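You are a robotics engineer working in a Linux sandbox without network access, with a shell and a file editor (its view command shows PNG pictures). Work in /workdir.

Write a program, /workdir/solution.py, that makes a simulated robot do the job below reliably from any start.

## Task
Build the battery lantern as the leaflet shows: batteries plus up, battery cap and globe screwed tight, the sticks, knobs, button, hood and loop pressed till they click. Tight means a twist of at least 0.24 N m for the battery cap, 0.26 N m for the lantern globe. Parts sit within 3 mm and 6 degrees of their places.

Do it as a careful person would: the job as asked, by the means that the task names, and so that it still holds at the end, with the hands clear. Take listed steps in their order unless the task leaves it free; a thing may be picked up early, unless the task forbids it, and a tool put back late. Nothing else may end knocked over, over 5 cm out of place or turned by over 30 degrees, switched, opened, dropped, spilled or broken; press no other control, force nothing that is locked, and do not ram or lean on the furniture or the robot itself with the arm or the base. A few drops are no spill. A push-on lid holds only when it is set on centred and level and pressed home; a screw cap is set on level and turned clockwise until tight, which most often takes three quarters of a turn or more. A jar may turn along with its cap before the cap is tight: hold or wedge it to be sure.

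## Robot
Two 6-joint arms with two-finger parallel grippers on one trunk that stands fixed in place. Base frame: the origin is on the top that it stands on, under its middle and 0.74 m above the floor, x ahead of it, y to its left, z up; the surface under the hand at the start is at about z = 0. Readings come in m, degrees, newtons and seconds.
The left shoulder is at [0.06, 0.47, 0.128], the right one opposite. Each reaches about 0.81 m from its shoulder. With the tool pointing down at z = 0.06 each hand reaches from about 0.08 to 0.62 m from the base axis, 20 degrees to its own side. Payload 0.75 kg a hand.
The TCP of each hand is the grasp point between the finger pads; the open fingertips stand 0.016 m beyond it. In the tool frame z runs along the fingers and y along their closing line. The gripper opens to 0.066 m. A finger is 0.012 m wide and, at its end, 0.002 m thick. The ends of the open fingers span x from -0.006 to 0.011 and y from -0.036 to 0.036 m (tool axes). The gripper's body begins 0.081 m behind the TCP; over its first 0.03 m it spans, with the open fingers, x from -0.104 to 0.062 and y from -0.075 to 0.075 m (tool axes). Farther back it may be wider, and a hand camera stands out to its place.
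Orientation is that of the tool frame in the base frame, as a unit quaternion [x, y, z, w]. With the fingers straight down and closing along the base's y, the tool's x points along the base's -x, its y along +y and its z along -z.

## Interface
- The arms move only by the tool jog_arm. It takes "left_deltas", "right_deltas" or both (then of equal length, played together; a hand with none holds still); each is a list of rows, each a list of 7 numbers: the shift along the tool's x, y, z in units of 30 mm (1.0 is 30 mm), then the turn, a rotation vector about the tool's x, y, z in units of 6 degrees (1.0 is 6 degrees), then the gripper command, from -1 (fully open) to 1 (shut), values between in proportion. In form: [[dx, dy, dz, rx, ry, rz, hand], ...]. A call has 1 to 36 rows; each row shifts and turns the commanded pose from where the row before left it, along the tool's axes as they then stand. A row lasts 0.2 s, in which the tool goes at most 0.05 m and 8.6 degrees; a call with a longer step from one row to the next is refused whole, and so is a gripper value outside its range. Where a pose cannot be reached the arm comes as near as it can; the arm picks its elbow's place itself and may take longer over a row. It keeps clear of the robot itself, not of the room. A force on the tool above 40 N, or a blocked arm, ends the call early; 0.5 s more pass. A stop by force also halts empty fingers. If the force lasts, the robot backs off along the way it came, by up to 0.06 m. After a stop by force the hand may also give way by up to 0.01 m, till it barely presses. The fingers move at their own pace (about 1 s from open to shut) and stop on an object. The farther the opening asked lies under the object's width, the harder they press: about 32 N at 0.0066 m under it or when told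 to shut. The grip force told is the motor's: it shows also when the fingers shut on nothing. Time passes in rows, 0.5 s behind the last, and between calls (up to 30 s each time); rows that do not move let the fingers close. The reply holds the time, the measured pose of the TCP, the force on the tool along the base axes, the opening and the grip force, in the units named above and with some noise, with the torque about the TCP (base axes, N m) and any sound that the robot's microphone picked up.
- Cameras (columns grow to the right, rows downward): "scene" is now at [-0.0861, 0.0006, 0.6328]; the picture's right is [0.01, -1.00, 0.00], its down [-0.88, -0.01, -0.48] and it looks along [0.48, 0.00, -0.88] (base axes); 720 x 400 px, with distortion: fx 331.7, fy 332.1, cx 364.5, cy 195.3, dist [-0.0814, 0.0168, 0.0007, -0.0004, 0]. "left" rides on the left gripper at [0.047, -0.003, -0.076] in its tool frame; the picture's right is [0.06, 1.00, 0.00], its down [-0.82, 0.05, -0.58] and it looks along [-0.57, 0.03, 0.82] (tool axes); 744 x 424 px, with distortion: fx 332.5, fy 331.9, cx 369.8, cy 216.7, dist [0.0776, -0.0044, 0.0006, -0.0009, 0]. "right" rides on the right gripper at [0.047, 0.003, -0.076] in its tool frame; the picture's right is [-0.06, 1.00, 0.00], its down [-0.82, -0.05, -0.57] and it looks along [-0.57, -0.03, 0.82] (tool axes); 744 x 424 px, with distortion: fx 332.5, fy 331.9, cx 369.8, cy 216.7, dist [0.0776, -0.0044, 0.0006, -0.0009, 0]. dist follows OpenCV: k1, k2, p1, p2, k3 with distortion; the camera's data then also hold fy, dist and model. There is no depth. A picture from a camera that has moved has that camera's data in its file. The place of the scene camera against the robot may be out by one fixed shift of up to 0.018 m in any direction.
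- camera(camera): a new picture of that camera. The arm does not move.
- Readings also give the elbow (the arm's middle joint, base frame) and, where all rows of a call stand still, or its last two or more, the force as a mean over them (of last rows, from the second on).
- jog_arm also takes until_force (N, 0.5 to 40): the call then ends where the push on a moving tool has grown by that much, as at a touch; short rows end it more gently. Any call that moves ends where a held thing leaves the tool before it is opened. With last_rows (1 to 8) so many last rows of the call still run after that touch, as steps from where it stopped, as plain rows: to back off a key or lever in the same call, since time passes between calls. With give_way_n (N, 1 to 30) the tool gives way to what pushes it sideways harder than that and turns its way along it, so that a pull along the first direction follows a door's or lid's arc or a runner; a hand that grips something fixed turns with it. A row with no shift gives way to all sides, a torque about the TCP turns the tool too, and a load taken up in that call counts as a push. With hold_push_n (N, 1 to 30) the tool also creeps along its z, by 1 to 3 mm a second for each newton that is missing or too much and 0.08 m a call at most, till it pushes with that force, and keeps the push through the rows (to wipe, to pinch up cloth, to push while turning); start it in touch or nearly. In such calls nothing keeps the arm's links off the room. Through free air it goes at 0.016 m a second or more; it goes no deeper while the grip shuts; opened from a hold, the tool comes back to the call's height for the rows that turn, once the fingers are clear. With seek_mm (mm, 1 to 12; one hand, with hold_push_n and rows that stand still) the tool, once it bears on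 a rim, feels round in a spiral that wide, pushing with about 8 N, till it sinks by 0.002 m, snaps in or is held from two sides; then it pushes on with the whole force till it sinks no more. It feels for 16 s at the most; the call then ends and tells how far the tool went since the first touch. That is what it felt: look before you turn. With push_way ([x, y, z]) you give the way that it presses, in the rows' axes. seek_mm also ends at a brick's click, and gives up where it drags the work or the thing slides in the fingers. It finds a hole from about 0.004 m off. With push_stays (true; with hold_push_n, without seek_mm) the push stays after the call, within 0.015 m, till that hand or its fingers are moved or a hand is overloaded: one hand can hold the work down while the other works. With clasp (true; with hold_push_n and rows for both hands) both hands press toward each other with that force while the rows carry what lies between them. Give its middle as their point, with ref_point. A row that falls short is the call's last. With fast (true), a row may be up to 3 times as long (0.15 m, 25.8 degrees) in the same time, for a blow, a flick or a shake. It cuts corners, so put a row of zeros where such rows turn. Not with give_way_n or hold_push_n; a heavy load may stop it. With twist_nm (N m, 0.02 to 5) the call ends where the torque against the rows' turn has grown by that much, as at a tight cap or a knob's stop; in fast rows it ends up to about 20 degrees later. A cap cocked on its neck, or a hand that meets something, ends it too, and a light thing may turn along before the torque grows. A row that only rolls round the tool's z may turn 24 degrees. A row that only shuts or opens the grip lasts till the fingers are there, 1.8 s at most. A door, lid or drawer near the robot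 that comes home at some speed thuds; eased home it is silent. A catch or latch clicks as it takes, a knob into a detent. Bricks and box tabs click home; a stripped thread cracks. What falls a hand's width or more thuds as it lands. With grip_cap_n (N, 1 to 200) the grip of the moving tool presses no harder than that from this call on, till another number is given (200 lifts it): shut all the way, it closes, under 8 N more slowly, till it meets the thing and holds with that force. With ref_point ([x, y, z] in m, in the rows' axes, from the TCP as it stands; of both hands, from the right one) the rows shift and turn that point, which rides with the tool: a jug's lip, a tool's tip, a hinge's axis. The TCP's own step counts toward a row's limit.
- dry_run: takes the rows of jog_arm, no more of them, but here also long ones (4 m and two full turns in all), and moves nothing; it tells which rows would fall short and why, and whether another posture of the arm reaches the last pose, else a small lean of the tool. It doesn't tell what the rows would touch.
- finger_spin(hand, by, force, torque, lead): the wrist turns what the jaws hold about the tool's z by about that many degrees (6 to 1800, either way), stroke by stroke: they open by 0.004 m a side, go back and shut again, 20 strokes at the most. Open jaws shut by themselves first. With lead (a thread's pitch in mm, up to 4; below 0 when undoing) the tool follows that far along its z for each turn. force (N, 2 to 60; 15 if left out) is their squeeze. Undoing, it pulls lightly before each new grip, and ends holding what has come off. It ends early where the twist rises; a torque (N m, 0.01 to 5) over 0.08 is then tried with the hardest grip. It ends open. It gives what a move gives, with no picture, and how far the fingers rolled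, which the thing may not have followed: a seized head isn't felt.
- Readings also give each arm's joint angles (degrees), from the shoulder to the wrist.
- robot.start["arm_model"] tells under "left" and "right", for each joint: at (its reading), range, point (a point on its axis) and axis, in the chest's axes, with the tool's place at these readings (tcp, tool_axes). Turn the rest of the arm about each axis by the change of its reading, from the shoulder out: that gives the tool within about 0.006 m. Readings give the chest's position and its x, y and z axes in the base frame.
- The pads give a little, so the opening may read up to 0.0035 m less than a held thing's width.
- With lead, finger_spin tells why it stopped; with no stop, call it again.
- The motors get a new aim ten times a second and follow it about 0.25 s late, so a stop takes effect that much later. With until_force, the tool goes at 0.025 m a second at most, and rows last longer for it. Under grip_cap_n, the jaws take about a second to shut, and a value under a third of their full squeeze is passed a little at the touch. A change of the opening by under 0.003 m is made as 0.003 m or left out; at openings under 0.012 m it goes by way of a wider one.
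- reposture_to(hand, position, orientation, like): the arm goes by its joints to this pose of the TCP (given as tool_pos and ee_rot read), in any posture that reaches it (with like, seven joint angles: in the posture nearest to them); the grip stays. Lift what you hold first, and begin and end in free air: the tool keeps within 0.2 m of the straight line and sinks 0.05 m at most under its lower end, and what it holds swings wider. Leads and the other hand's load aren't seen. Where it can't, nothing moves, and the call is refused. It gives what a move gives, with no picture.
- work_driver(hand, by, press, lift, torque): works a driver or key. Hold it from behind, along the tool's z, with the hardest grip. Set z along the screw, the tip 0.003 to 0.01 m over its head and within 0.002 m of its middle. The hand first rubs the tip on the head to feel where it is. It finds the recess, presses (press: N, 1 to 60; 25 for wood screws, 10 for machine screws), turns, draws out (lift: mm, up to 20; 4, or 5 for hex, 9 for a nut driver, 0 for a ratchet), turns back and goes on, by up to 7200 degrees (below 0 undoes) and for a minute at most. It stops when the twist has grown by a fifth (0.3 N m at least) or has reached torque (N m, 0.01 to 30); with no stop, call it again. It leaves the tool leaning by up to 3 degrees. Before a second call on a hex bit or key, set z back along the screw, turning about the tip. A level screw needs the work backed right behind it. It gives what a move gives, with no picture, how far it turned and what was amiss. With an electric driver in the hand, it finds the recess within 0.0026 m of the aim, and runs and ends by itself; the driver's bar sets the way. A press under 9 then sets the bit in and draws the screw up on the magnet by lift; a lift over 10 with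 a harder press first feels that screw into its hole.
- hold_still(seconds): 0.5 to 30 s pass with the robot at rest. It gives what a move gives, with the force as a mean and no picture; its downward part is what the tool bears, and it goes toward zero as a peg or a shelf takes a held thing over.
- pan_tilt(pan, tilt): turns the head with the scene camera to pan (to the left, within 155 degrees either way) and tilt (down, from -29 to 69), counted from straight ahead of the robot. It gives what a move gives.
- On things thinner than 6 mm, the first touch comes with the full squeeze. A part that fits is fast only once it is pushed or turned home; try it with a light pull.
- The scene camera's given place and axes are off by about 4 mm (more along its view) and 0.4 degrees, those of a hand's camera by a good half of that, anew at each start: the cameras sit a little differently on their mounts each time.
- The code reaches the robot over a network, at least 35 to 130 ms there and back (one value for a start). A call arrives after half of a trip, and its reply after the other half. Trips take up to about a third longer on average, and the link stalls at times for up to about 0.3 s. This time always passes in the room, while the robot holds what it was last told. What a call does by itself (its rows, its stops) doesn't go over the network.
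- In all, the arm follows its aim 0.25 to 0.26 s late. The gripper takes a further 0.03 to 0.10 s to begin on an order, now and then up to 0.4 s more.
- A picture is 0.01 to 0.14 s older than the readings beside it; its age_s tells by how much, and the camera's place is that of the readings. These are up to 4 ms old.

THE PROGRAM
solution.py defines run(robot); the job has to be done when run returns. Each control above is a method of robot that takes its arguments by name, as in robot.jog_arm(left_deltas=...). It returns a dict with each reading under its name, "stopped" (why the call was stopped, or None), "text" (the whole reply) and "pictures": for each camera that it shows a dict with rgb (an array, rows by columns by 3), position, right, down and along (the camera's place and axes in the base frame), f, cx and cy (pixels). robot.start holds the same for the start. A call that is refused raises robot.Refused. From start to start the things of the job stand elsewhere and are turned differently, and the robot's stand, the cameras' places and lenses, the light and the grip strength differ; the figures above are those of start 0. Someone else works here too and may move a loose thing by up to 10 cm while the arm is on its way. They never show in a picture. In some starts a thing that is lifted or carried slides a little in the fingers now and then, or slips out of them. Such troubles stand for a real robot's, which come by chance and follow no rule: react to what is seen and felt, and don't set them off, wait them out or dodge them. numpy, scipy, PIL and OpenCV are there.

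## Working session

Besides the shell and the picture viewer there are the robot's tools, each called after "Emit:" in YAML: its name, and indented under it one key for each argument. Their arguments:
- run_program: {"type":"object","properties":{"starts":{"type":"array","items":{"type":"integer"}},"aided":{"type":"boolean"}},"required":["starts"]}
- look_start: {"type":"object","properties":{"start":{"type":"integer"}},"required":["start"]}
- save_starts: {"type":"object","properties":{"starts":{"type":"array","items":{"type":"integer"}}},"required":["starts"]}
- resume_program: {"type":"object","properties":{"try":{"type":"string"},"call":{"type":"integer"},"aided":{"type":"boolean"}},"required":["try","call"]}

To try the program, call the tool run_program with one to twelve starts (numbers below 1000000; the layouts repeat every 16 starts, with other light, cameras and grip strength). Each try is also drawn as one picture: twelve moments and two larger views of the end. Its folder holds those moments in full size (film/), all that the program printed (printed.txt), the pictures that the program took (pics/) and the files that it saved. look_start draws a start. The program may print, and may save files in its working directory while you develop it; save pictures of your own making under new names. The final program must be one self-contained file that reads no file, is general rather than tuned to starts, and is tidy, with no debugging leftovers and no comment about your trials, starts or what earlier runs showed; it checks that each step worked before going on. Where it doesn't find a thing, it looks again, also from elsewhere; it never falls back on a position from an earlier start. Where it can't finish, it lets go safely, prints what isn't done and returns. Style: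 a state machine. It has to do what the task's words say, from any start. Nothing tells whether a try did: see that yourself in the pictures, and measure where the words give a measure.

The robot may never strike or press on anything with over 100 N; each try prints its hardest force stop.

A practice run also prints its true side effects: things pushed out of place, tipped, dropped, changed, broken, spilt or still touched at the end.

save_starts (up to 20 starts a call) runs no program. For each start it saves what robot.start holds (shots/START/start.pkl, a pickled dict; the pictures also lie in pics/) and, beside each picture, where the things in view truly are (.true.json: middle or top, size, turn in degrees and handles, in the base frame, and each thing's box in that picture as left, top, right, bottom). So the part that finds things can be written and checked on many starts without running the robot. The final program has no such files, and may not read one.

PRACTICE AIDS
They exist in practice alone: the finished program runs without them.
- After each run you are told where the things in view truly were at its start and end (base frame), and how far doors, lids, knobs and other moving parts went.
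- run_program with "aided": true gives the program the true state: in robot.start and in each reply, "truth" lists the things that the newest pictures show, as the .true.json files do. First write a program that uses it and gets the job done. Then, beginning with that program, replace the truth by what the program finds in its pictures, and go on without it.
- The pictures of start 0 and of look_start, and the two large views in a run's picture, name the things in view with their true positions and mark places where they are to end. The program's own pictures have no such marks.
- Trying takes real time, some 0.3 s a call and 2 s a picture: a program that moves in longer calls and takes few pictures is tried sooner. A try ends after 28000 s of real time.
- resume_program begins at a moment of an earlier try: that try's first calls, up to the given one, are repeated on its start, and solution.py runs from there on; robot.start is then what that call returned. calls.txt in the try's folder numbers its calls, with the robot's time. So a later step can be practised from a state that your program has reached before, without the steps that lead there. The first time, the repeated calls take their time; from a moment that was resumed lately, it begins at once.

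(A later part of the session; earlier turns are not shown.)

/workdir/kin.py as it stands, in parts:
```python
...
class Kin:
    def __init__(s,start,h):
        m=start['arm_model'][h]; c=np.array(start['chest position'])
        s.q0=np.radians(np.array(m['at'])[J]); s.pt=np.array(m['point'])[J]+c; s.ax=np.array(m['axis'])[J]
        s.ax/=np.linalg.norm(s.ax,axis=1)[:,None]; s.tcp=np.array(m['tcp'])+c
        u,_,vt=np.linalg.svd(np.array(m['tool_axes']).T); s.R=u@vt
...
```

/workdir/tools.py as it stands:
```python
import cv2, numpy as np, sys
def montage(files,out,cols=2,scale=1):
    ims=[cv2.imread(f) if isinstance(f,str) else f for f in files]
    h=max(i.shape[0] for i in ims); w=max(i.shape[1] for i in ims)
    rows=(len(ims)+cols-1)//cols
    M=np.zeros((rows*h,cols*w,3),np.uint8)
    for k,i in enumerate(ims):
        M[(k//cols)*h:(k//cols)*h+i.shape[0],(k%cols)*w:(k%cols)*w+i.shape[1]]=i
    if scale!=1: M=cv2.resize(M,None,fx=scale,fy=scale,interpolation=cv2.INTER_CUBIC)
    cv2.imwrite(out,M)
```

View /workdir/tmp/a.png

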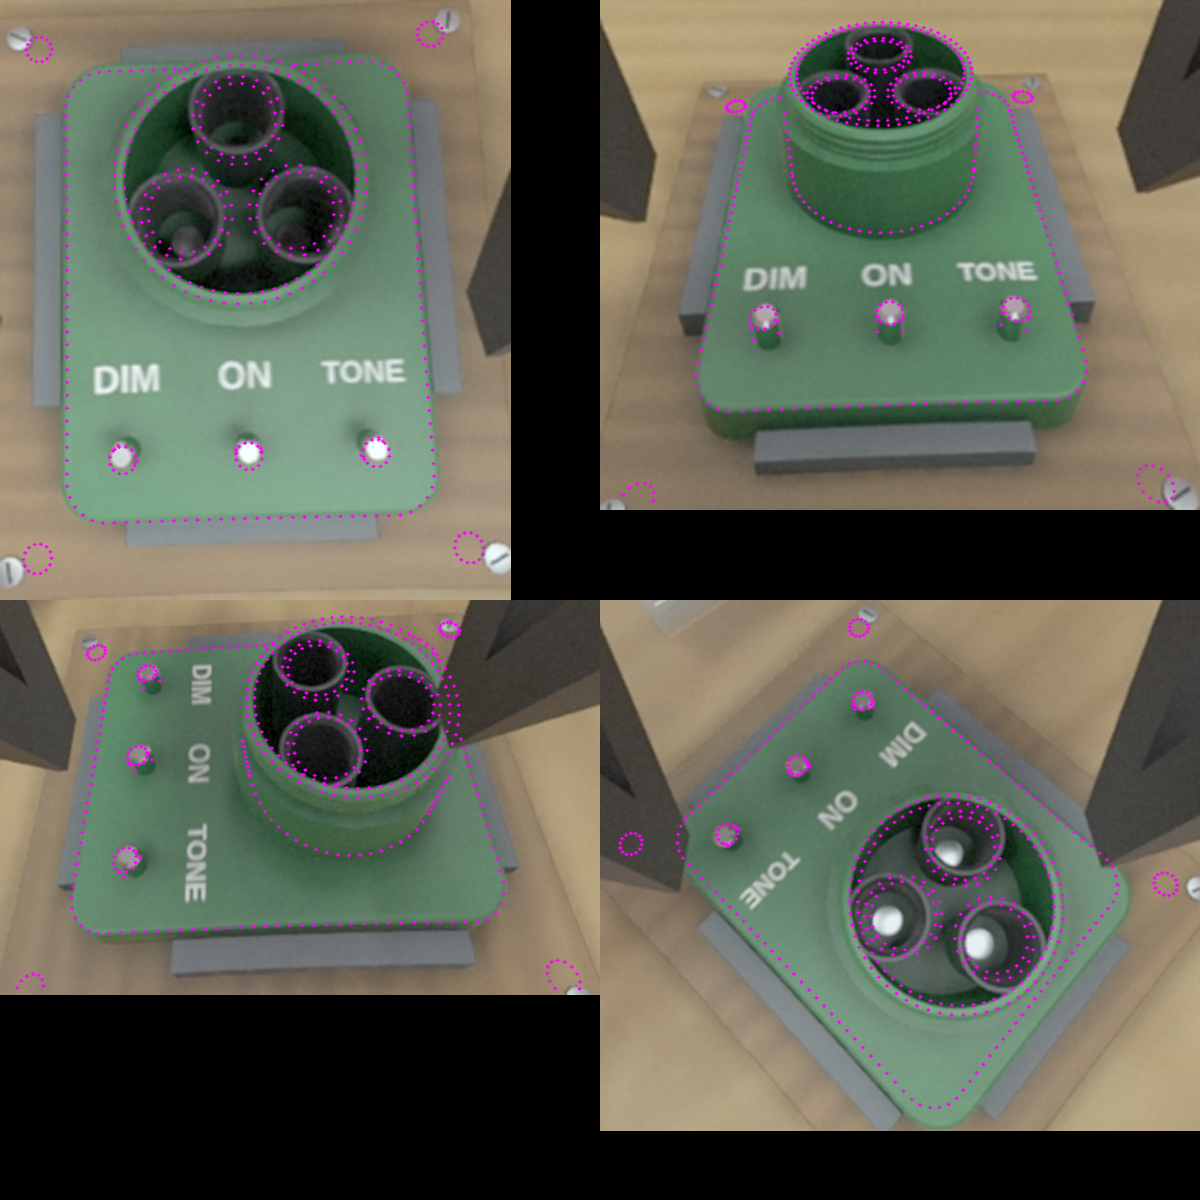

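```bash
cd /workdir; cat > vis.py <<'E'
import numpy as np, cv2
from scipy.spatial.transform import Rotation as Rot
from scipy.ndimage import gaussian_filter1d
MM=0.001
def rv(v): return Rot.from_rotvec(v).as_matrix()
def tf(R=None,p=(0,0,0)):
    T=np.eye(4)
    if R is not None: T[:3,:3]=R
    T[:3,3]=p; return T
def inv(T): return tf(T[:3,:3].T,-T[:3,:3].T@T[:3,3])
def app(T,P): return P@T[:3,:3].T+T[:3,3]
def unit(v): return v/np.maximum(np.linalg.norm(v,axis=-1,keepdims=True),1e-12)
def bump(T,x): return tf(rv(x[3:6])@T[:3,:3],T[:3,3]+x[:3])
def diff(T,T0): return np.r_[T[:3,3]-T0[:3,3],Rot.from_matrix(T[:3,:3]@T0[:3,:3].T).as_rotvec()]
class View:
    def __init__(s,pic,T=None):
        u,_,vt=np.linalg.svd(np.array([pic['right'],pic['down'],pic['along']]).T)
        s.T=tf(u@vt,pic['position']) if T is None else T
        s.f=np.array([pic['f'],pic['fy']]); s.c=np.array([pic['cx'],pic['cy']]); s.d=np.array(pic['dist'],float)
        s.rgb=pic['rgb']; s.img=np.sqrt(s.rgb.astype(np.float32)+8)*20; s.h,s.w=s.rgb.shape[:2]; s.screens=[]
    def px(s,P):
        C=(P-s.T[:3,3])@s.T[:3,:3]; z=np.maximum(C[...,2],1e-3); x=np.clip(C[...,0]/z,-2,2); y=np.clip(C[...,1]/z,-2,2)
        k1,k2,p1,p2,k3=s.d; r=x*x+y*y; g=1+r*(k1+r*(k2+r*k3))
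        return np.stack([x*g+2*p1*x*y+p2*(r+2*x*x),y*g+p1*(r+2*y*y)+2*p2*x*y],-1)*s.f+s.c
    def ray(s,uv):
        K=np.array([[s.f[0],0,s.c[0]],[0,s.f[1],s.c[1]],[0,0,1]])
        n=cv2.undistortPointsIter(np.array(uv,float).reshape(-1,1,2),K,s.d,None,None,(3,30,1e-9)).reshape(-1,2)
        return unit(np.c_[n,np.ones(len(n))]@s.T[:3,:3].T)
    def on_plane(s,uv,z):
        r=s.ray(uv); return s.T[:3,3]+r*((z-s.T[2,3])/r[:,2])[:,None]
class Shape:
    """rows: centre(3) tangent(3) mid normal(3) radius, cos half sector, crease weight (mm in, m inside)"""
    def __init__(s): s.rows=np.zeros((0,12)); s.solids=[]; s.ids=np.zeros(0,int)
    def add(s,C,T,M,f,half,crease):
        n=len(C); s.ids=np.r_[s.ids,np.full(n,s.ids[-1]+1 if len(s.ids) else 0)]
        s.rows=np.vstack([s.rows,np.c_[C*MM,np.broadcast_to(T,(n,3)),np.broadcast_to(M,(n,3)),np.tile([f*MM,np.cos(np.radians(half)),crease],(n,1))]]); return s
    def rim(s,r,z,n,at=(0,0),f=0,mid=45,half=45,crease=1,arc=(0,360)):
        a=np.radians(arc[0]+(np.arange(n)+0.5)*(arc[1]-arc[0])/n); U=np.c_[np.cos(a),np.sin(a),0*a]; m=np.radians(mid)
        M=U*np.cos(m)+[0,0,np.sin(m)]; k=f/np.cos(np.radians(half)) if half<90 else 0
        return s.add(U*r+[*at,z]-k*M,np.c_[-U[:,1],U[:,0],0*a],M,f,half,crease)
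    def edge(s,a,b,n,M=(0,0,1),f=0,half=45,crease=1):
        a=np.array(a,float);b=np.array(b,float); t=(np.arange(n)+0.5)/n; M=unit(np.array(M,float)); k=f/np.cos(np.radians(half)) if half<90 else 0
        return s.add(a+t[:,None]*(b-a)-k*M,unit(b-a),M,f,half,crease)
    def wall(s,r,z0,z1,n,at=(0,0)): return s.edge([*at,z0],[*at,z1],n,(1,0,0),r,180,0)
    def tube(s,r0,r1,z0,z1,at=(0,0),e=0.4):
        s.solids.append((np.eye(4),'tube',np.array([r0+e if r0 else 0,r1-e,z0+e,z1-e,*at])*MM)); return s
    def hull(s,pts,e=0.4):
        from scipy.spatial import ConvexHull
        eq=np.unique(ConvexHull(np.array(pts,float)*MM).equations.round(6),axis=0); eq[:,3]+=e*MM; s.solids.append((np.eye(4),'hull',eq)); return s
    def join(s,o,T=np.eye(4),edges=True):
        if edges:
            R=T[:3,:3]; s.ids=np.r_[s.ids,o.ids+(s.ids[-1]+1 if len(s.ids) else 0)]
            s.rows=np.vstack([s.rows,np.c_[app(T,o.rows[:,:3]),o.rows[:,3:6]@R.T,o.rows[:,6:9]@R.T,o.rows[:,9:]]])
        s.solids+=[(T@A,k,d) for A,k,d in o.solids]; return s
    def outline(s,eye):
        C,T,M,f,ch,cw=s.rows[:,:3],s.rows[:,3:6],s.rows[:,6:9],s.rows[:,9:10],s.rows[:,10],s.rows[:,11]
        V=eye-C; V=V-T*(V*T).sum(1,keepdims=True); d=np.linalg.norm(V,axis=1,keepdims=True); V=V/d
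        sn=np.clip(f/d,0,1); side=np.cross(T,V)*np.sqrt(1-sn**2); N1,N2=sn*V+side,sn*V-side
        w1=((N1*M).sum(1)>=ch)&(sn[:,0]<1); w2=((N2*M).sum(1)>=ch)&(sn[:,0]<1)
        w3=cw*(~w1&~w2&((V*M).sum(1)>0))
        return np.vstack([C+f*N1,C+f*N2,C+f*M]),np.vstack([T,T,T]),np.r_[w1,w2,w3]
def hidden(P,eye,solids):
    hit=np.zeros(len(P),bool)
    for A,kind,d in solids:
        B=inv(A); p=app(B,P); v=app(B,eye)-p; v[abs(v)<1e-9]=1e-9
        if kind=='hull':
            den=v@d[:,:3].T; den[abs(den)<1e-12]=1e-12; t=-(p@d[:,:3].T+d[:,3])/den
            hit|=np.maximum(np.where(den<0,t,0).max(1),0)<np.minimum(np.where(den>0,t,1).min(1),1)
        else:
            r0,r1,z0,z1=d[:4]; q=p[:,:2]-d[4:]; ta,tb=(z0-p[:,2])/v[:,2],(z1-p[:,2])/v[:,2]
            lo,hi=np.maximum(np.minimum(ta,tb),0),np.minimum(np.maximum(ta,tb),1); u=v[:,:2]
            rad=lambda t:np.linalg.norm(q+t[:,None]*u,axis=1)
            near=rad(np.clip(-(q*u).sum(1)/(u*u).sum(1),lo,hi))
            hit|=(lo<hi)&(near<r1)&(np.maximum(rad(lo),rad(hi))>r0)
    return hit
def samples(shape,view,T):
    eye=app(inv(T),view.T[:3,3]); P,D,w=shape.outline(eye); idx=np.flatnonzero(w>0); P,D,w=P[idx],D[idx],w[idx]
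    W=app(T,P); uv=view.px(W); t=view.px(W+1e-4*D@T[:3,:3].T)-uv
    ok=(np.linalg.norm(t,axis=1)>1e-3)&(uv[:,0]>3)&(uv[:,0]<view.w-4)&(uv[:,1]>3)&(uv[:,1]<view.h-4)
    ok&=~hidden(P,eye,shape.solids)&~hidden(W,view.T[:3,3],view.screens)
    t=unit(t); return P[ok],uv[ok],np.c_[-t[ok,1],t[ok,0]],w[ok],idx[ok]
def profiles(view,uv,n,R):
    s=np.arange(-R-2,R+2.01,0.5); t=np.c_[n[:,1],-n[:,0]]; acc=0
    for k in(-1,0,1):
        m=(uv[:,None]+k*t[:,None]+n[:,None]*s[None,:,None]).astype(np.float32)
        acc=acc+cv2.remap(view.img,m[...,0],m[...,1],cv2.INTER_CUBIC,borderMode=cv2.BORDER_REPLICATE)
    g=gaussian_filter1d(acc/3,1.2,axis=1,order=1)*2
    m=np.sqrt((g**2).sum(-1))
    return s[4:-4],m[:,4:-4]
def peaks(s,m,sig,floor=3):
    pk=(m[:,1:-1]>=m[:,:-2])&(m[:,1:-1]>m[:,2:])
    den=m[:,:-2]-2*m[:,1:-1]+m[:,2:]
    off=s[1:-1]+0.25*(m[:,:-2]-m[:,2:])/np.minimum(den,-1e-6)*pk
    sc=pk*np.sqrt(np.maximum(m[:,1:-1]-floor,0))*np.exp(-0.5*(off/sig)**2)
    j=sc.argmax(1); i=np.arange(len(m)); st=m[i,j+1]
    return off[i,j],np.where(sc[i,j]>0,np.clip((st-floor)/8,0,1),0)
def shift_search(view,uv,n,R):
    g=cv2.GaussianBlur(view.img,(0,0),1.3); gx=cv2.Sobel(g,cv2.CV_32F,1,0)/8; gy=cv2.Sobel(g,cv2.CV_32F,0,1)/8
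    pad=lambda a:np.pad(a,R); xx,xy,yy=pad((gx*gx).sum(-1)),pad((gx*gy).sum(-1)),pad((gy*gy).sum(-1)); acc=np.zeros((2*R+1,2*R+1))
    for (u,v),(a,b) in zip(uv.round().astype(int),n):
        k=np.s_[v:v+2*R+1,u:u+2*R+1]; m=a*a*xx[k]+2*a*b*xy[k]+b*b*yy[k]
        acc+=np.clip(np.sqrt(abs(m))-0.7*np.sqrt(abs(xx[k]+yy[k]-m)),0,7)
    j=np.unravel_index(acc.argmax(),acc.shape); return np.array([j[1]-R,j[0]-R],float)
def fit(shape,view,T0,sd,search=0,scales=(5,4,3,2,1.5,1,1),T=None):
    T=T0.copy() if T is None else T; L=np.diag(1/np.array(sd,float)**2)
    for it,sg in enumerate(([0] if search else [])+list(scales)):
        P,uv,n,w0,_=samples(shape,view,T)
        if sg==0:
            d=shift_search(view,uv,n,search); c=uv.mean(0); a,b=view.ray([c,c+d]); C=view.T[:3,3]
            T=tf(None,C)@tf(rv(np.cross(a,b)))@tf(None,-C)@T; continue
        off,w=peaks(*profiles(view,uv,n,int(2*sg+1)),sg); tgt=uv+off[:,None]*n
        for k in range(3):
            u0=view.px(app(T,P)); r=((tgt-u0)*n).sum(1)
            Jm=np.array([((view.px(app(bump(T,e*1e-5),P))-u0)*n).sum(1)/1e-5 for e in np.eye(6)]).T
            ww=w0*w/(1+(r/(0.5*sg))**2)/max(1,sg)**2
            H=Jm.T@(Jm*ww[:,None])+L; T=bump(T,np.linalg.solve(H,Jm.T@(ww*r)-L@diff(T,T0)))
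    return T,float((w0*w*(abs(r)<1)).sum()/w0.sum()),H
def overlay(shape,view,T,sc=3,box=None,flip=True,more=()):
    uv=samples(shape,view,T)[1]
    if box is None: box=[max(0,int(uv[:,0].min())-12),max(0,int(uv[:,1].min())-12),int(uv[:,0].max())+12,int(uv[:,1].max())+12]
    im=(255*(view.rgb[box[1]:box[3],box[0]:box[2],::-1]/255.)**0.6).astype(np.uint8)
    if sc>20: sc=sc/max(im.shape[:2])
    im=cv2.resize(im,None,fx=sc,fy=sc,interpolation=cv2.INTER_CUBIC)
    for q,c in [(uv,(255,0,255))]+[(samples(a,view,b)[1],(255,255,0)) for a,b in more]:
        for p in (q-box[:2]+0.5)*sc-0.5: cv2.circle(im,(int(p[0]*16),int(p[1]*16)),18,c,-1,cv2.LINE_AA,4)
    return np.ascontiguousarray(im[::-1,::-1]) if flip else im
def calib(build,G,free,views,poses,sd,scales=(3,2,2,1.5,1,1,1),gsd=2.0,T0s=None):
    """joint fit of geometry (mm) and the poses"""
    G=dict(G); G0=dict(G); poses=list(poses); T0s=T0s or list(poses); L=np.diag(1/np.array(sd,float)**2); m=len(free)
    for sg in scales:
        sh=build(G); alt=[build({**G,k:G[k]+0.01}) for k in free]; A=np.eye(m)/gsd**2; b=-np.array([G[k]-G0[k] for k in free])/gsd**2; keep=[]; res=[]
        for v,T,T0 in zip(views,poses,T0s):
            P,uv,n,w0,idx=samples(sh,v,T); off,w=peaks(*profiles(v,uv,n,int(2*sg+1)),sg); eye=app(inv(T),v.T[:3,3])
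            Jp=np.array([((v.px(app(bump(T,e*1e-5),P))-uv)*n).sum(1)/1e-5 for e in np.eye(6)]).T
            Jg=np.array([((v.px(app(T,a.outline(eye)[0][idx]))-uv)*n).sum(1)/0.01 for a in alt]).T
            ww=w0*w/(1+(off/(0.5*sg))**2); Hp=np.linalg.inv(Jp.T@(Jp*ww[:,None])+L); Hpg=Jp.T@(Jg*ww[:,None]); bp=Jp.T@(ww*off)-L@diff(T,T0)
            A+=Jg.T@(Jg*ww[:,None])-Hpg.T@Hp@Hpg; b+=Jg.T@(ww*off)-Hpg.T@Hp@bp; keep.append((Hp,Hpg,bp)); res.append((w0*w*(abs(off)<1)).sum()/w0.sum())
        dg=np.linalg.solve(A,b)
        for k,d in zip(free,dg): G[k]+=d
        poses=[bump(T,Hp@(bp-Hpg@dg)) for T,(Hp,Hpg,bp) in zip(poses,keep)]
    sdv=np.sqrt(np.diag(np.linalg.inv(A)))
    print(', '.join(f'{k}={G[k]:.2f}' for k in free),'| sd',np.round(sdv.max(),2),'q',np.round(res,2))
    return G,poses
E
cat > m_foot.py <<'E'
from vis import *
G=dict(hx=56,hy=44,cr=10,zp=18,nx=20,rn=25.,ri=23,zn=54,rb=27,zb=42,px=-40,py=29,rp=3,zpin=28,sx=72,sy=60,rs=3.5,zs=6.5,tr=13.5,to=9.5,ti=8.5,zt=53,fil=1.5,ox=0,oy=0)
def foot(g,screws=True):
    s=Shape();hx,hy,cr,zp,f=g['hx'],g['hy'],g['cr'],g['zp'],g['fil']
    for k in(-1,1):
        s.edge([k*hx,-hy+cr,zp],[k*hx,hy-cr,zp],24,(k,0,1),f,crease=.1).edge([-hx+cr,k*hy,zp],[hx-cr,k*hy,zp],30,(0,k,1),f,crease=.1)
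    for k,(a,b) in enumerate([(1,1),(-1,1),(-1,-1),(1,-1)]):
        s.rim(cr,zp,6,(a*(hx-cr),b*(hy-cr)),f,crease=.1,arc=(90*k,90*k+90)); s.wall(cr,7,zp-f,3,(a*(hx-cr),b*(hy-cr))); s.rows[-3:,6:9]=unit(np.array([a,b,0.])); s.rows[-3:,10]=.707
    N=(g['nx'],0)
    s.rim(g['rn'],g['zn'],60,N,crease=.2).rim(g['ri'],g['zn'],60,N,mid=135).rim(g['rb'],zp,60,N,crease=.3).wall(g['rb'],zp,g['zb'],8,N)
    s.tube(g['ri'],g['rn'],0,g['zn'],N).tube(g['ri'],g['rb'],0,g['zb'],N).hull([[a*(hx-u),b*(hy-v),z] for a in(-1,1) for b in(-1,1) for z in(6,zp-.5) for u,v in((.5,7),(7,.5))])
    for k in(-1,0,1):
        at=(g['px'],k*g['py']); s.rim(g['rp'],g['zpin'],12,at,.6).wall(g['rp'],zp,g['zpin'],2,at).tube(0,g['rp'],0,g['zpin'],at)
        at=(g['nx']+g['tr']*np.cos(k*2.0944),g['tr']*np.sin(k*2.0944)); s.rim(g['to'],g['zt'],20,at).rim(g['ti'],g['zt'],20,at,mid=135).tube(g['ti'],g['to'],0,g['zt'],at)
    if screws:
        for a in(-1,1):
            for b in(-1,1): s.rim(g['rs'],g['zs'],14,(a*g['sx']+g['ox'],b*g['sy']+g['oy']))
    return s
E
cat > t1.py <<'E'
import pickle
from m_foot import *
from tools import *
np.set_printoptions(suppress=True,precision=2,linewidth=160)
S=[s for s in pickle.load(open('runs/005_start0/data.pkl','rb'))['shots'] if s['tag']=='foot']
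T0=tf(None,[0.315,-0.03,0]); ims=[]; V=[View(s['pic']) for s in S]; sd=[.01,.01,.01,.06,.06,.06]
for s,v in zip(S,V):
    h=s['cam']; Tt=tf(Rot.from_quat(s['state'][h+'_ee_rot']).as_matrix(),s['state'][h+'_tool_pos'])
    f=Shape()
    for k in(-1,1): f.hull([[x,k*y,z] for x,y,z in[(-9,30,19),(14,30,19),(-9,39,19),(14,39,19),(-22,30,-60),(25,30,-60),(-22,70,-60),(25,70,-60)]])
    v.screens=Shape().join(f,Tt).solids
Ts=[fit(foot(G),v,T0,sd,search=35)[0] for v in V]
free=[k for k in G if k not in('hx','hy','zn')]
for rep in range(3):
    G,Ts=calib(foot,G,free,V,Ts,sd,T0s=[T0]*len(V))
    Ts=[fit(foot(G),v,T0,sd,T=T,scales=(4,3,2,1,1))[0] for v,T in zip(V,Ts)]
for s,T in zip(S,Ts): print(s['cam'],diff(T,T0)*[1e3,1e3,1e3,57.3,57.3,57.3],s['state'][s['cam']+'_joint angles'])
pickle.dump((G,Ts),open('tmp/foot.pkl','wb'))
montage([overlay(foot(G),V[i],Ts[i],560) for i in(2,5,7,17)],'tmp/a.png',2)
E
time python3 t1.py
```

```text
cr=10.11, zp=18.50, nx=18.04, rn=24.62, ri=23.03, rb=27.68, zb=42.00, px=-39.83, py=28.61, rp=2.64, zpin=28.48, sx=71.34, sy=60.14, rs=3.29, zs=6.74, tr=14.14, to=9.17, ti=9.07, zt=53.72, fil=0.13, ox=-0.64, oy=0.00 | sd 2.0 q [0.66 0.76 0.74 0.66 0.6  0.67 0.7  0.7  0.7  0.72 0.52 0.7  0.58 0.67 0.83 0.74 0.67 0.65 0.62 0.49 0.64]
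cr=10.13, zp=18.55, nx=16.87, rn=23.13, ri=23.12, rb=28.77, zb=42.00, px=-40.16, py=28.56, rp=2.59, zpin=28.36, sx=71.18, sy=59.97, rs=3.27, zs=5.81, tr=14.23, to=9.16, ti=9.16, zt=53.76, fil=-0.34, ox=-0.88, oy=0.24 | sd 2.0 q [0.82 0.84 0.78 0.81 0.79 0.87 0.75 0.78 0.79 0.82 0.84 0.81 0.75 0.78 0.86 0.83 0.81 0.75 0.84 0.5  0.77]
cr=10.28, zp=18.75, nx=16.79, rn=23.16, ri=23.15, rb=29.18, zb=42.00, px=-40.22, py=28.63, rp=2.54, zpin=28.35, sx=71.28, sy=59.73, rs=3.26, zs=5.73, tr=14.24, to=9.17, ti=9.17, zt=53.77, fil=-0.24, ox=-1.16, oy=0.31 | sd 2.0 q [0.85 0.87 0.85 0.8  0.81 0.86 0.77 0.82 0.82 0.84 0.86 0.83 0.82 0.8  0.9  0.84 0.83 0.71 0.83 0.52 0.79]
right [ 3.73 -4.86  4.46 -1.67 -2.12 -1.5 ] [60.6, 31.9, 0.0, 68.4, -0.1, 79.1, 60.5]
right [ 6.66 -7.07  4.94 -1.5  -2.1  -1.93] [62.5, 29.7, 0.0, 62.4, 0.0, 89.2, 62.5]
right [ 3.94 -7.66  2.99 -3.01 -1.72 -1.47] [52.9, 44.6, 0.0, 48.3, 19.6, 101.8, 54.7]
right [ 5.29 -2.41  9.1  -0.22 -2.15 -1.37] [74.4, 23.0, 0.0, 81.6, -20.2, 71.7, 80.0]
right [ 5.99 -4.5   4.97 -1.   -1.7  -1.73] [60.7, 28.0, 0.0, 74.5, -0.4, 77.6, 16.0]
right [ 3.97 -2.08  5.22 -0.17 -1.2  -0.4 ] [66.3, 5.0, 0.0, 111.2, -13.7, 41.3, 30.0]
right [ 7.1  -3.29  4.65 -1.16 -2.02 -1.62] [59.1, 28.4, 0.0, 74.0, 0.0, 77.4, -31.1]
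right [ 1.73 -5.1  -0.13 -1.46 -0.52 -0.93] [47.9, 9.4, 0.0, 105.8, 22.4, 48.4, -54.9]
right [ 6.21 -1.09  3.87 -1.02 -1.79 -1.67] [57.4, 31.1, 0.0, 69.6, 0.1, 79.1, -76.8]
right [ 4.08  0.49  4.33 -0.62 -1.02 -1.54] [57.6, 34.8, 0.0, 63.1, -0.2, 82.0, -121.4]
right [ 7.66  1.87  7.95 -0.05 -2.56 -1.76] [67.1, 38.0, 0.0, 57.1, -18.5, 92.5, -67.8]
right [ 3.89 -5.05  5.05 -2.01 -2.15 -1.74] [59.6, 34.2, 0.0, 63.9, 0.0, 82.8, 58.8]
right [ 2.62 -3.99  5.34 -1.59 -1.66 -1.55] [61.8, 34.1, 0.0, 64.2, -0.2, 81.6, 106.7]
right [ 2.97 -3.29  4.78 -1.52 -2.08 -1.58] [61.4, 34.9, 0.0, 60.4, 0.0, 84.7, 140.4]
right [-0.31 -6.95  2.01 -2.74 -0.8  -1.01] [51.1, 30.6, 0.0, 71.5, 20.1, 77.0, 92.0]
right [ 9.88 -8.81  4.   -1.44 -2.01 -2.37] [63.8, 29.0, 0.0, 52.2, -0.1, 100.2, 64.4]
left [-1.44 -2.97 -2.72 -0.68  0.3  -0.73] [64.2, 45.4, 0.0, 43.0, -0.4, 91.6, 63.8]
left [-4.27 -1.93 -1.42 -0.35  1.51 -0.67] [64.1, 42.4, 0.0, 51.6, -0.6, 87.2, 19.2]
left [-1.73 -3.46 -1.73  0.06  0.03 -0.21] [64.1, 12.7, 0.0, 100.5, -3.3, 42.6, 6.4]
left [-7.37  0.75  0.57  1.26  3.46 -0.83] [62.4, 42.6, 0.0, 46.6, -0.4, 91.1, -27.4]
left [-2.49 -3.77 -2.3   0.27  0.47 -0.64] [64.8, -0.2, 0.0, 112.0, -4.9, 39.0, 7.9]
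real	0m35.296s
user	0m34.348s
sys	0m0.675s
```

View /workdir/tmp/a.png

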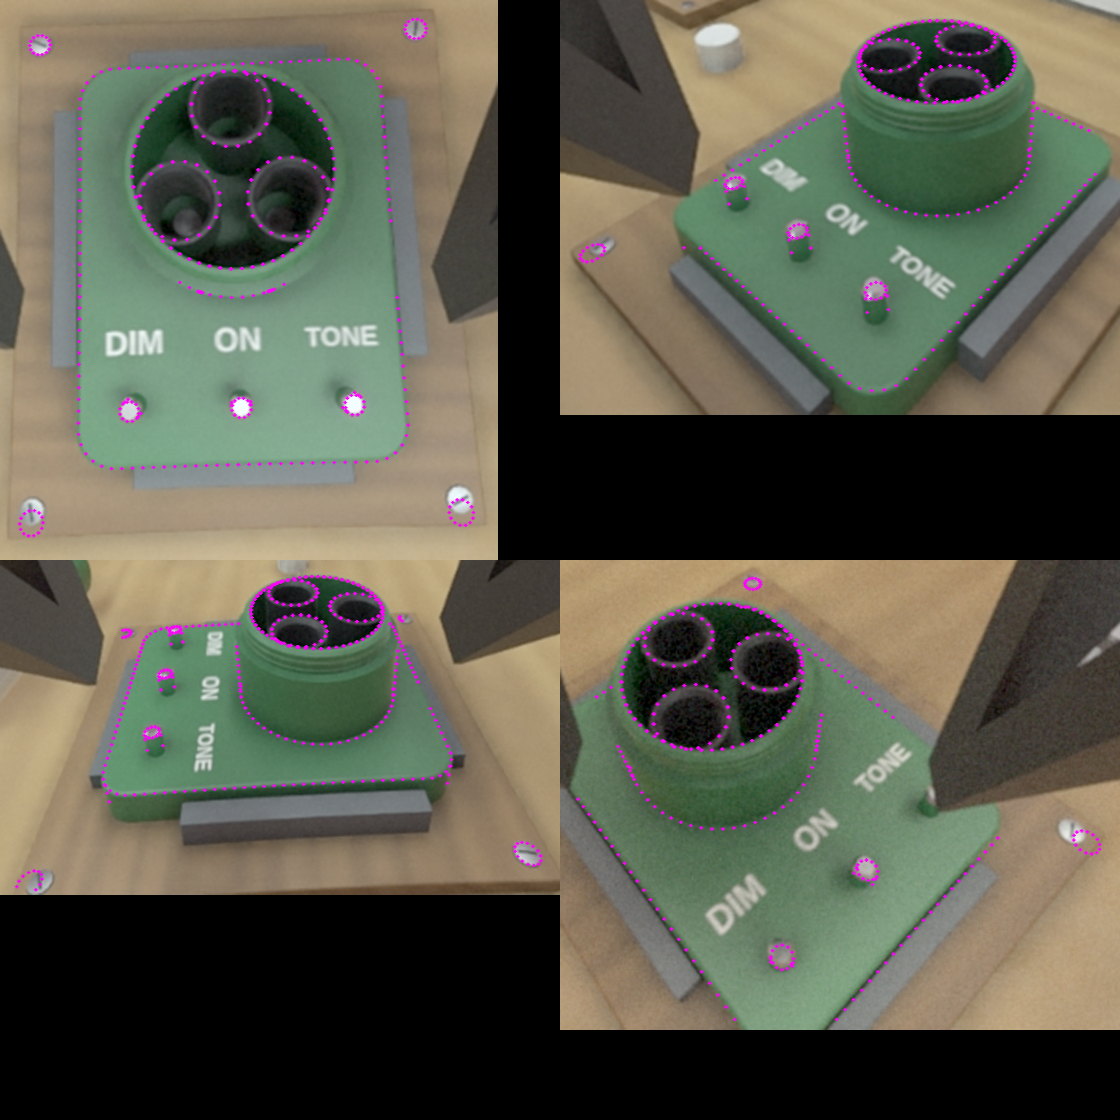

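```bash
cd /workdir; python3 - <<'E'
import re
s=open('vis.py').read()
s=s.replace("s.img=np.sqrt(s.rgb.astype(np.float32)+8)*20","s.img=s.rgb.astype(np.float32)")
a=s.index('class Shape:'); b=s.index('def hidden')
s=s[:a]+'''ANY=(0,0,0); GREEN=(-.7,1.4,-.7); DARK=(-.6,-.6,-.6); LIGHT=(.6,.6,.6); PALE=(-.2,0,1.2); RED=(.5,-1.2,0); YELLOW=(.5,.6,-1.); BLUE=(-.9,-.3,.6); ORANGE=(.8,-.4,-.9)
class Shape:
    """rows: centre(3) tangent(3) mid normal(3) radius, cos half sector, crease weight, silhouette step(3), crease step(3)"""
    def __init__(s,tint=ANY): s.rows=np.zeros((0,18)); s.solids=[]; s.ids=np.zeros(0,int); s.tint=tint
    def paint(s,tint): s.tint=tint; return s
    def add(s,C,T,M,f,half,crease,step):
        n=len(C); s.ids=np.r_[s.ids,np.full(n,s.ids[-1]+1 if len(s.ids) else 0)]
        s.rows=np.vstack([s.rows,np.c_[C*MM,np.broadcast_to(T,(n,3)),np.broadcast_to(M,(n,3)),np.tile([f*MM,np.cos(np.radians(half)),crease,*s.tint,*step],(n,1))]]); return s
    def rim(s,r,z,n,at=(0,0),f=0,mid=45,half=45,crease=1,arc=(0,360),step=None):
        """step: colour step across the crease going from outside the circle to inside"""
        a=np.radians(arc[0]+(np.arange(n)+0.5)*(arc[1]-arc[0])/n); U=np.c_[np.cos(a),np.sin(a),0*a]; m=np.radians(mid)
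        M=U*np.cos(m)+[0,0,np.sin(m)]; k=f/np.cos(np.radians(half)) if half<90 else 0
        return s.add(U*r+[*at,z]-k*M,np.c_[-U[:,1],U[:,0],0*a],M,f,half,crease,s.tint if step is None else step)
    def edge(s,a,b,n,M=(0,0,1),f=0,half=45,crease=1,step=None):
        a=np.array(a,float);b=np.array(b,float); t=(np.arange(n)+0.5)/n; M=unit(np.array(M,float)); k=f/np.cos(np.radians(half)) if half<90 else 0
        return s.add(a+t[:,None]*(b-a)-k*M,unit(b-a),M,f,half,crease,s.tint if step is None else step)
    def wall(s,r,z0,z1,n,at=(0,0),M=(1,0,0),half=180):
        return s.add(np.c_[np.tile(at,(n,1)),z0+(np.arange(n)+0.5)/n*(z1-z0)],(0,0,1),unit(np.array(M,float)),r,half,0,ANY)
    def tube(s,r0,r1,z0,z1,at=(0,0),e=0.4):
        s.solids.append((np.eye(4),'tube',np.array([r0+e if r0 else 0,r1-e,z0+e,z1-e,*at])*MM)); return s
    def hull(s,pts,e=0.4):
        from scipy.spatial import ConvexHull
        eq=np.unique(ConvexHull(np.array(pts,float)*MM).equations.round(6),axis=0); eq[:,3]+=e*MM; s.solids.append((np.eye(4),'hull',eq)); return s
    def join(s,o,T=np.eye(4),edges=True):
        if edges:
            R=T[:3,:3]; s.ids=np.r_[s.ids,o.ids+(s.ids[-1]+1 if len(s.ids) else 0)]
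            s.rows=np.vstack([s.rows,np.c_[app(T,o.rows[:,:3]),o.rows[:,3:6]@R.T,o.rows[:,6:9]@R.T,o.rows[:,9:]]])
        s.solids+=[(T@A,k,d) for A,k,d in o.solids]; return s
    def outline(s,eye):
        C,T,M,f,ch,cw=s.rows[:,:3],s.rows[:,3:6],s.rows[:,6:9],s.rows[:,9:10],s.rows[:,10],s.rows[:,11]
        V=eye-C; V=V-T*(V*T).sum(1,keepdims=True); d=np.linalg.norm(V,axis=1,keepdims=True); V=V/d
        sn=np.clip(f/d,0,1); side=np.cross(T,V)*np.sqrt(1-sn**2); N1,N2=sn*V+side,sn*V-side
        w1=((N1*M).sum(1)>=ch)&(sn[:,0]<1); w2=((N2*M).sum(1)>=ch)&(sn[:,0]<1)
        w3=cw*(~w1&~w2&((V*M).sum(1)>0)); tint=s.rows[:,12:15]
        return np.vstack([C+f*N1,C+f*N2,C+f*M]),np.vstack([T,-T,T]),np.r_[w1,w2,w3],np.vstack([tint,tint,s.rows[:,15:18]])
'''+s[b:]
s=s.replace("P,D,w=shape.outline(eye); idx=np.flatnonzero(w>0); P,D,w=P[idx],D[idx],w[idx]","P,D,w,c=shape.outline(eye); idx=np.flatnonzero(w>0); P,D,w,c=P[idx],D[idx],w[idx],c[idx]")
s=s.replace("return P[ok],uv[ok],np.c_[-t[ok,1],t[ok,0]],w[ok],idx[ok]","return P[ok],uv[ok],np.c_[t[ok,1],-t[ok,0]],w[ok],idx[ok],c[ok]")
s=s.replace("def profiles(view,uv,n,R):","def profiles(view,uv,n,c,R):")
s=s.replace("    m=np.sqrt((g**2).sum(-1))\n    return s[4","    m=np.where(c.any(1)[:,None],np.maximum((g*c[:,None]).sum(-1),0),np.sqrt((g**2).sum(-1)))\n    return s[4")
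s=s.replace("P,uv,n,w0,_=samples","P,uv,n,w0,_,col=samples").replace("P,uv,n,w0,idx=samples","P,uv,n,w0,idx,col=samples").replace("profiles(view,uv,n,int","profiles(view,uv,n,col,int").replace("profiles(v,uv,n,int","profiles(v,uv,n,col,int")
a=s.index('def shift_search'); b=s.index('def fit(')
s=s[:a]+'''def shift_search(view,uv,n,col,R):
    g=cv2.GaussianBlur(view.img,(0,0),1.2); grad=np.pad(np.dstack([cv2.Sobel(g,cv2.CV_32F,1,0),cv2.Sobel(g,cv2.CV_32F,0,1)])/8,((R,R),(R,R),(0,0))); acc=np.zeros((2*R+1,2*R+1))
    for (u,v),(a,b),c in zip(uv.round().astype(int),n,col):
        k=grad[v:v+2*R+1,u:u+2*R+1]; across,along=a*k[...,:3]+b*k[...,3:],b*k[...,:3]-a*k[...,3:]
        m=across@c-0.7*abs(along@c) if c.any() else np.linalg.norm(across,axis=-1)-0.7*np.linalg.norm(along,axis=-1)
        acc+=np.clip(m,0,6)
    j=np.unravel_index(acc.argmax(),acc.shape); return np.array([j[1]-R,j[0]-R],float)
'''+s[b:]
s=s.replace("shift_search(view,uv,n,search)","shift_search(view,uv,n,col,search)").replace("floor=3","floor=2").replace("(st-floor)/8","(st-floor)/5")
open('vis.py','w').write(s)
E
cat > m_foot.py <<'E'
from vis import *
G=dict(hx=56,hy=44,cr=10,zp=18,nx=17,rn=25.,ri=23,zn=54,rb=28,zb=42,px=-40,py=29,rp=2.6,zpin=28,sx=70,sy=58,rs=3.3,zs=6.5,tr=14,to=9.5,ti=8.7,zt=54,fil=1.,ox=0,oy=0,tx=-22.5,th=3,t1=37,t2=22,t3=5.5,t4=-5.5,t5=-19,t6=-38,zl=18)
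def foot(g,screws=True):
    s=Shape(GREEN);hx,hy,cr,zp,f=g['hx'],g['hy'],g['cr'],g['zp'],g['fil']
    for k in(-1,1):
        s.edge([k*hx,-k*(hy-cr),zp],[k*hx,k*(hy-cr),zp],24,(k,0,1),f,crease=0).edge([k*(hx-cr),k*hy,zp],[-k*(hx-cr),k*hy,zp],30,(0,k,1),f,crease=0)
    for k,(a,b) in enumerate([(1,1),(-1,1),(-1,-1),(1,-1)]):
        at=(a*(hx-cr),b*(hy-cr)); s.rim(cr,zp,6,at,f,crease=0,arc=(90*k,90*k+90)).wall(cr,7,zp-f,3,at,(a,b,0),45).rim(cr,6,6,at,mid=-45,arc=(90*k,90*k+90))
    N=(g['nx'],0)
    s.rim(g['ri'],g['zn'],60,N,mid=135,step=DARK).wall(g['rb'],zp,g['zb'],8,N)
    s.tube(g['ri'],g['rn'],0,g['zn'],N).tube(g['ri'],g['rb'],0,g['zb'],N).hull([[a*(hx-u),b*(hy-v),z] for a in(-1,1) for b in(-1,1) for z in(6,zp-.5) for u,v in((.5,7),(7,.5))])
    for k in(-1,0,1):
        at=(g['px'],k*g['py']); s.paint((1.2,-.6,.6)).rim(g['rp'],g['zpin'],12,at,.4).tube(0,g['rp'],0,g['zpin'],at)
        at=(g['nx']+g['tr']*np.cos(k*2.0944),g['tr']*np.sin(k*2.0944)); s.paint(LIGHT).rim(g['to'],g['zt'],20,at).rim(g['ti'],g['zt'],20,at,mid=135,step=DARK).tube(g['ti'],g['to'],0,g['zt'],at)
    if screws:
        for a in(-1,1):
            for b in(-1,1): s.paint(PALE).rim(g['rs'],g['zs'],20,(a*g['sx']+g['ox'],b*g['sy']+g['oy']))
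    return s
E
cat > t1.py <<'E'
import pickle
from m_foot import *
from tools import *
np.set_printoptions(suppress=True,precision=2,linewidth=160)
S=[s for s in pickle.load(open('runs/005_start0/data.pkl','rb'))['shots'] if s['tag']=='foot']
T0=tf(None,[0.315,-0.03,0]); ims=[]; V=[View(s['pic']) for s in S]; sd=[.01,.01,.01,.06,.06,.06]
for s,v in zip(S,V):
    h=s['cam']; Tt=tf(Rot.from_quat(s['state'][h+'_ee_rot']).as_matrix(),s['state'][h+'_tool_pos'])
    f=Shape()
    for k in(-1,1): f.hull([[x,k*y,z] for x,y,z in[(-9,30,19),(14,30,19),(-9,39,19),(14,39,19),(-22,30,-60),(25,30,-60),(-22,70,-60),(25,70,-60)]])
    v.screens=Shape().join(f,Tt).solids
Ts=[fit(foot(G),v,T0,sd,search=35)[0] for v in V]
free='cr zp nx ri rb px py rp zpin sx sy rs zs tr to ti zt ox oy'.split()
for rep in range(2):
    G,Ts=calib(foot,G,free,V,Ts,sd,T0s=[T0]*len(V),scales=(4,3,3,2,2,1.5,1,1))
    Ts=[fit(foot(G),v,T0,sd,T=T,scales=(4,3,2,1,1))[0] for v,T in zip(V,Ts)]
for s,T in zip(S,Ts): print(s['cam'],diff(T,T0)*[1e3,1e3,1e3,57.3,57.3,57.3],s['state'][s['cam']+'_joint angles'])
pickle.dump((G,Ts),open('tmp/foot.pkl','wb'))
montage([overlay(foot(G),V[i],Ts[i],560) for i in(2,5,7,17)],'tmp/a.png',2)
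E
time python3 t1.py
```

```text
cr=11.66, zp=19.33, nx=16.16, ri=22.98, rb=29.08, px=-40.18, py=28.33, rp=2.66, zpin=28.53, sx=69.10, sy=59.12, rs=3.24, zs=6.37, tr=14.99, to=9.75, ti=8.55, zt=53.36, ox=0.08, oy=-0.00 | sd 0.18 q [0.9  0.89 0.92 0.85 0.88 0.78 0.86 0.77 0.91 0.9  0.96 0.9  0.9  0.87 0.96 0.89 0.89 0.86 0.74 0.9  0.75]
cr=11.73, zp=19.34, nx=16.16, ri=22.98, rb=29.09, px=-40.19, py=28.32, rp=2.67, zpin=28.50, sx=69.11, sy=59.12, rs=3.24, zs=6.37, tr=14.99, to=9.75, ti=8.55, zt=53.36, ox=0.08, oy=-0.00 | sd 0.17 q [0.9  0.89 0.91 0.85 0.89 0.78 0.87 0.77 0.91 0.9  0.96 0.9  0.91 0.88 0.96 0.89 0.88 0.86 0.74 0.9  0.75]
right [ 3.19 -4.47  5.99 -1.33 -1.69 -1.58] [60.6, 31.9, 0.0, 68.4, -0.1, 79.1, 60.5]
right [ 5.72 -6.85  7.42 -1.4  -1.74 -1.91] [62.5, 29.7, 0.0, 62.4, 0.0, 89.2, 62.5]
right [ 4.16 -7.32  4.24 -2.69 -1.56 -1.41] [52.9, 44.6, 0.0, 48.3, 19.6, 101.8, 54.7]
right [ 4.28 -2.09 10.24  0.05 -1.96 -1.36] [74.4, 23.0, 0.0, 81.6, -20.2, 71.7, 80.0]
right [ 5.89 -5.24  6.28 -1.24 -1.75 -1.42] [60.7, 28.0, 0.0, 74.5, -0.4, 77.6, 16.0]
right [ 2.93 -3.22  6.49 -0.11 -1.05 -0.72] [66.3, 5.0, 0.0, 111.2, -13.7, 41.3, 30.0]
right [ 7.36 -3.86  5.76 -1.17 -1.87 -1.4 ] [59.1, 28.4, 0.0, 74.0, 0.0, 77.4, -31.1]
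right [ 1.89 -6.15  0.75 -1.35 -0.33 -0.87] [47.9, 9.4, 0.0, 105.8, 22.4, 48.4, -54.9]
right [ 7.08 -1.82  5.3  -1.15 -1.78 -1.43] [57.4, 31.1, 0.0, 69.6, 0.1, 79.1, -76.8]
right [ 5.57 -0.01  5.37 -1.08 -1.58 -1.57] [57.6, 34.8, 0.0, 63.1, -0.2, 82.0, -121.4]
right [ 8.34  1.56  9.08 -0.18 -2.72 -1.59] [67.1, 38.0, 0.0, 57.1, -18.5, 92.5, -67.8]
right [ 3.53 -4.45  6.39 -1.44 -1.67 -1.77] [59.6, 34.2, 0.0, 63.9, 0.0, 82.8, 58.8]
right [ 2.54 -3.05  6.84 -1.21 -1.66 -1.69] [61.8, 34.1, 0.0, 64.2, -0.2, 81.6, 106.7]
right [ 2.79 -2.18  6.6  -1.21 -1.6  -1.77] [61.4, 34.9, 0.0, 60.4, 0.0, 84.7, 140.4]
right [ 0.1  -6.29  3.26 -2.16 -0.73 -1.12] [51.1, 30.6, 0.0, 71.5, 20.1, 77.0, 92.0]
right [ 8.67 -8.54  7.59 -1.29 -1.79 -2.33] [63.8, 29.0, 0.0, 52.2, -0.1, 100.2, 64.4]
left [-2.33 -2.85 -0.49 -0.52  0.72 -0.71] [64.2, 45.4, 0.0, 43.0, -0.4, 91.6, 63.8]
left [-3.37 -1.9  -0.86 -0.52  0.68 -0.6 ] [64.1, 42.4, 0.0, 51.6, -0.6, 87.2, 19.2]
left [-2.59 -1.85 -0.21 -0.2   0.28 -0.18] [64.1, 12.7, 0.0, 100.5, -3.3, 42.6, 6.4]
left [-4.28 -1.1  -0.24 -0.53  0.68 -0.64] [62.4, 42.6, 0.0, 46.6, -0.4, 91.1, -27.4]
left [-3.59 -1.37 -0.26  0.03  0.43 -0.41] [64.8, -0.2, 0.0, 112.0, -4.9, 39.0, 7.9]
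real	0m28.166s
user	0m26.833s
sys	0m0.745s
```

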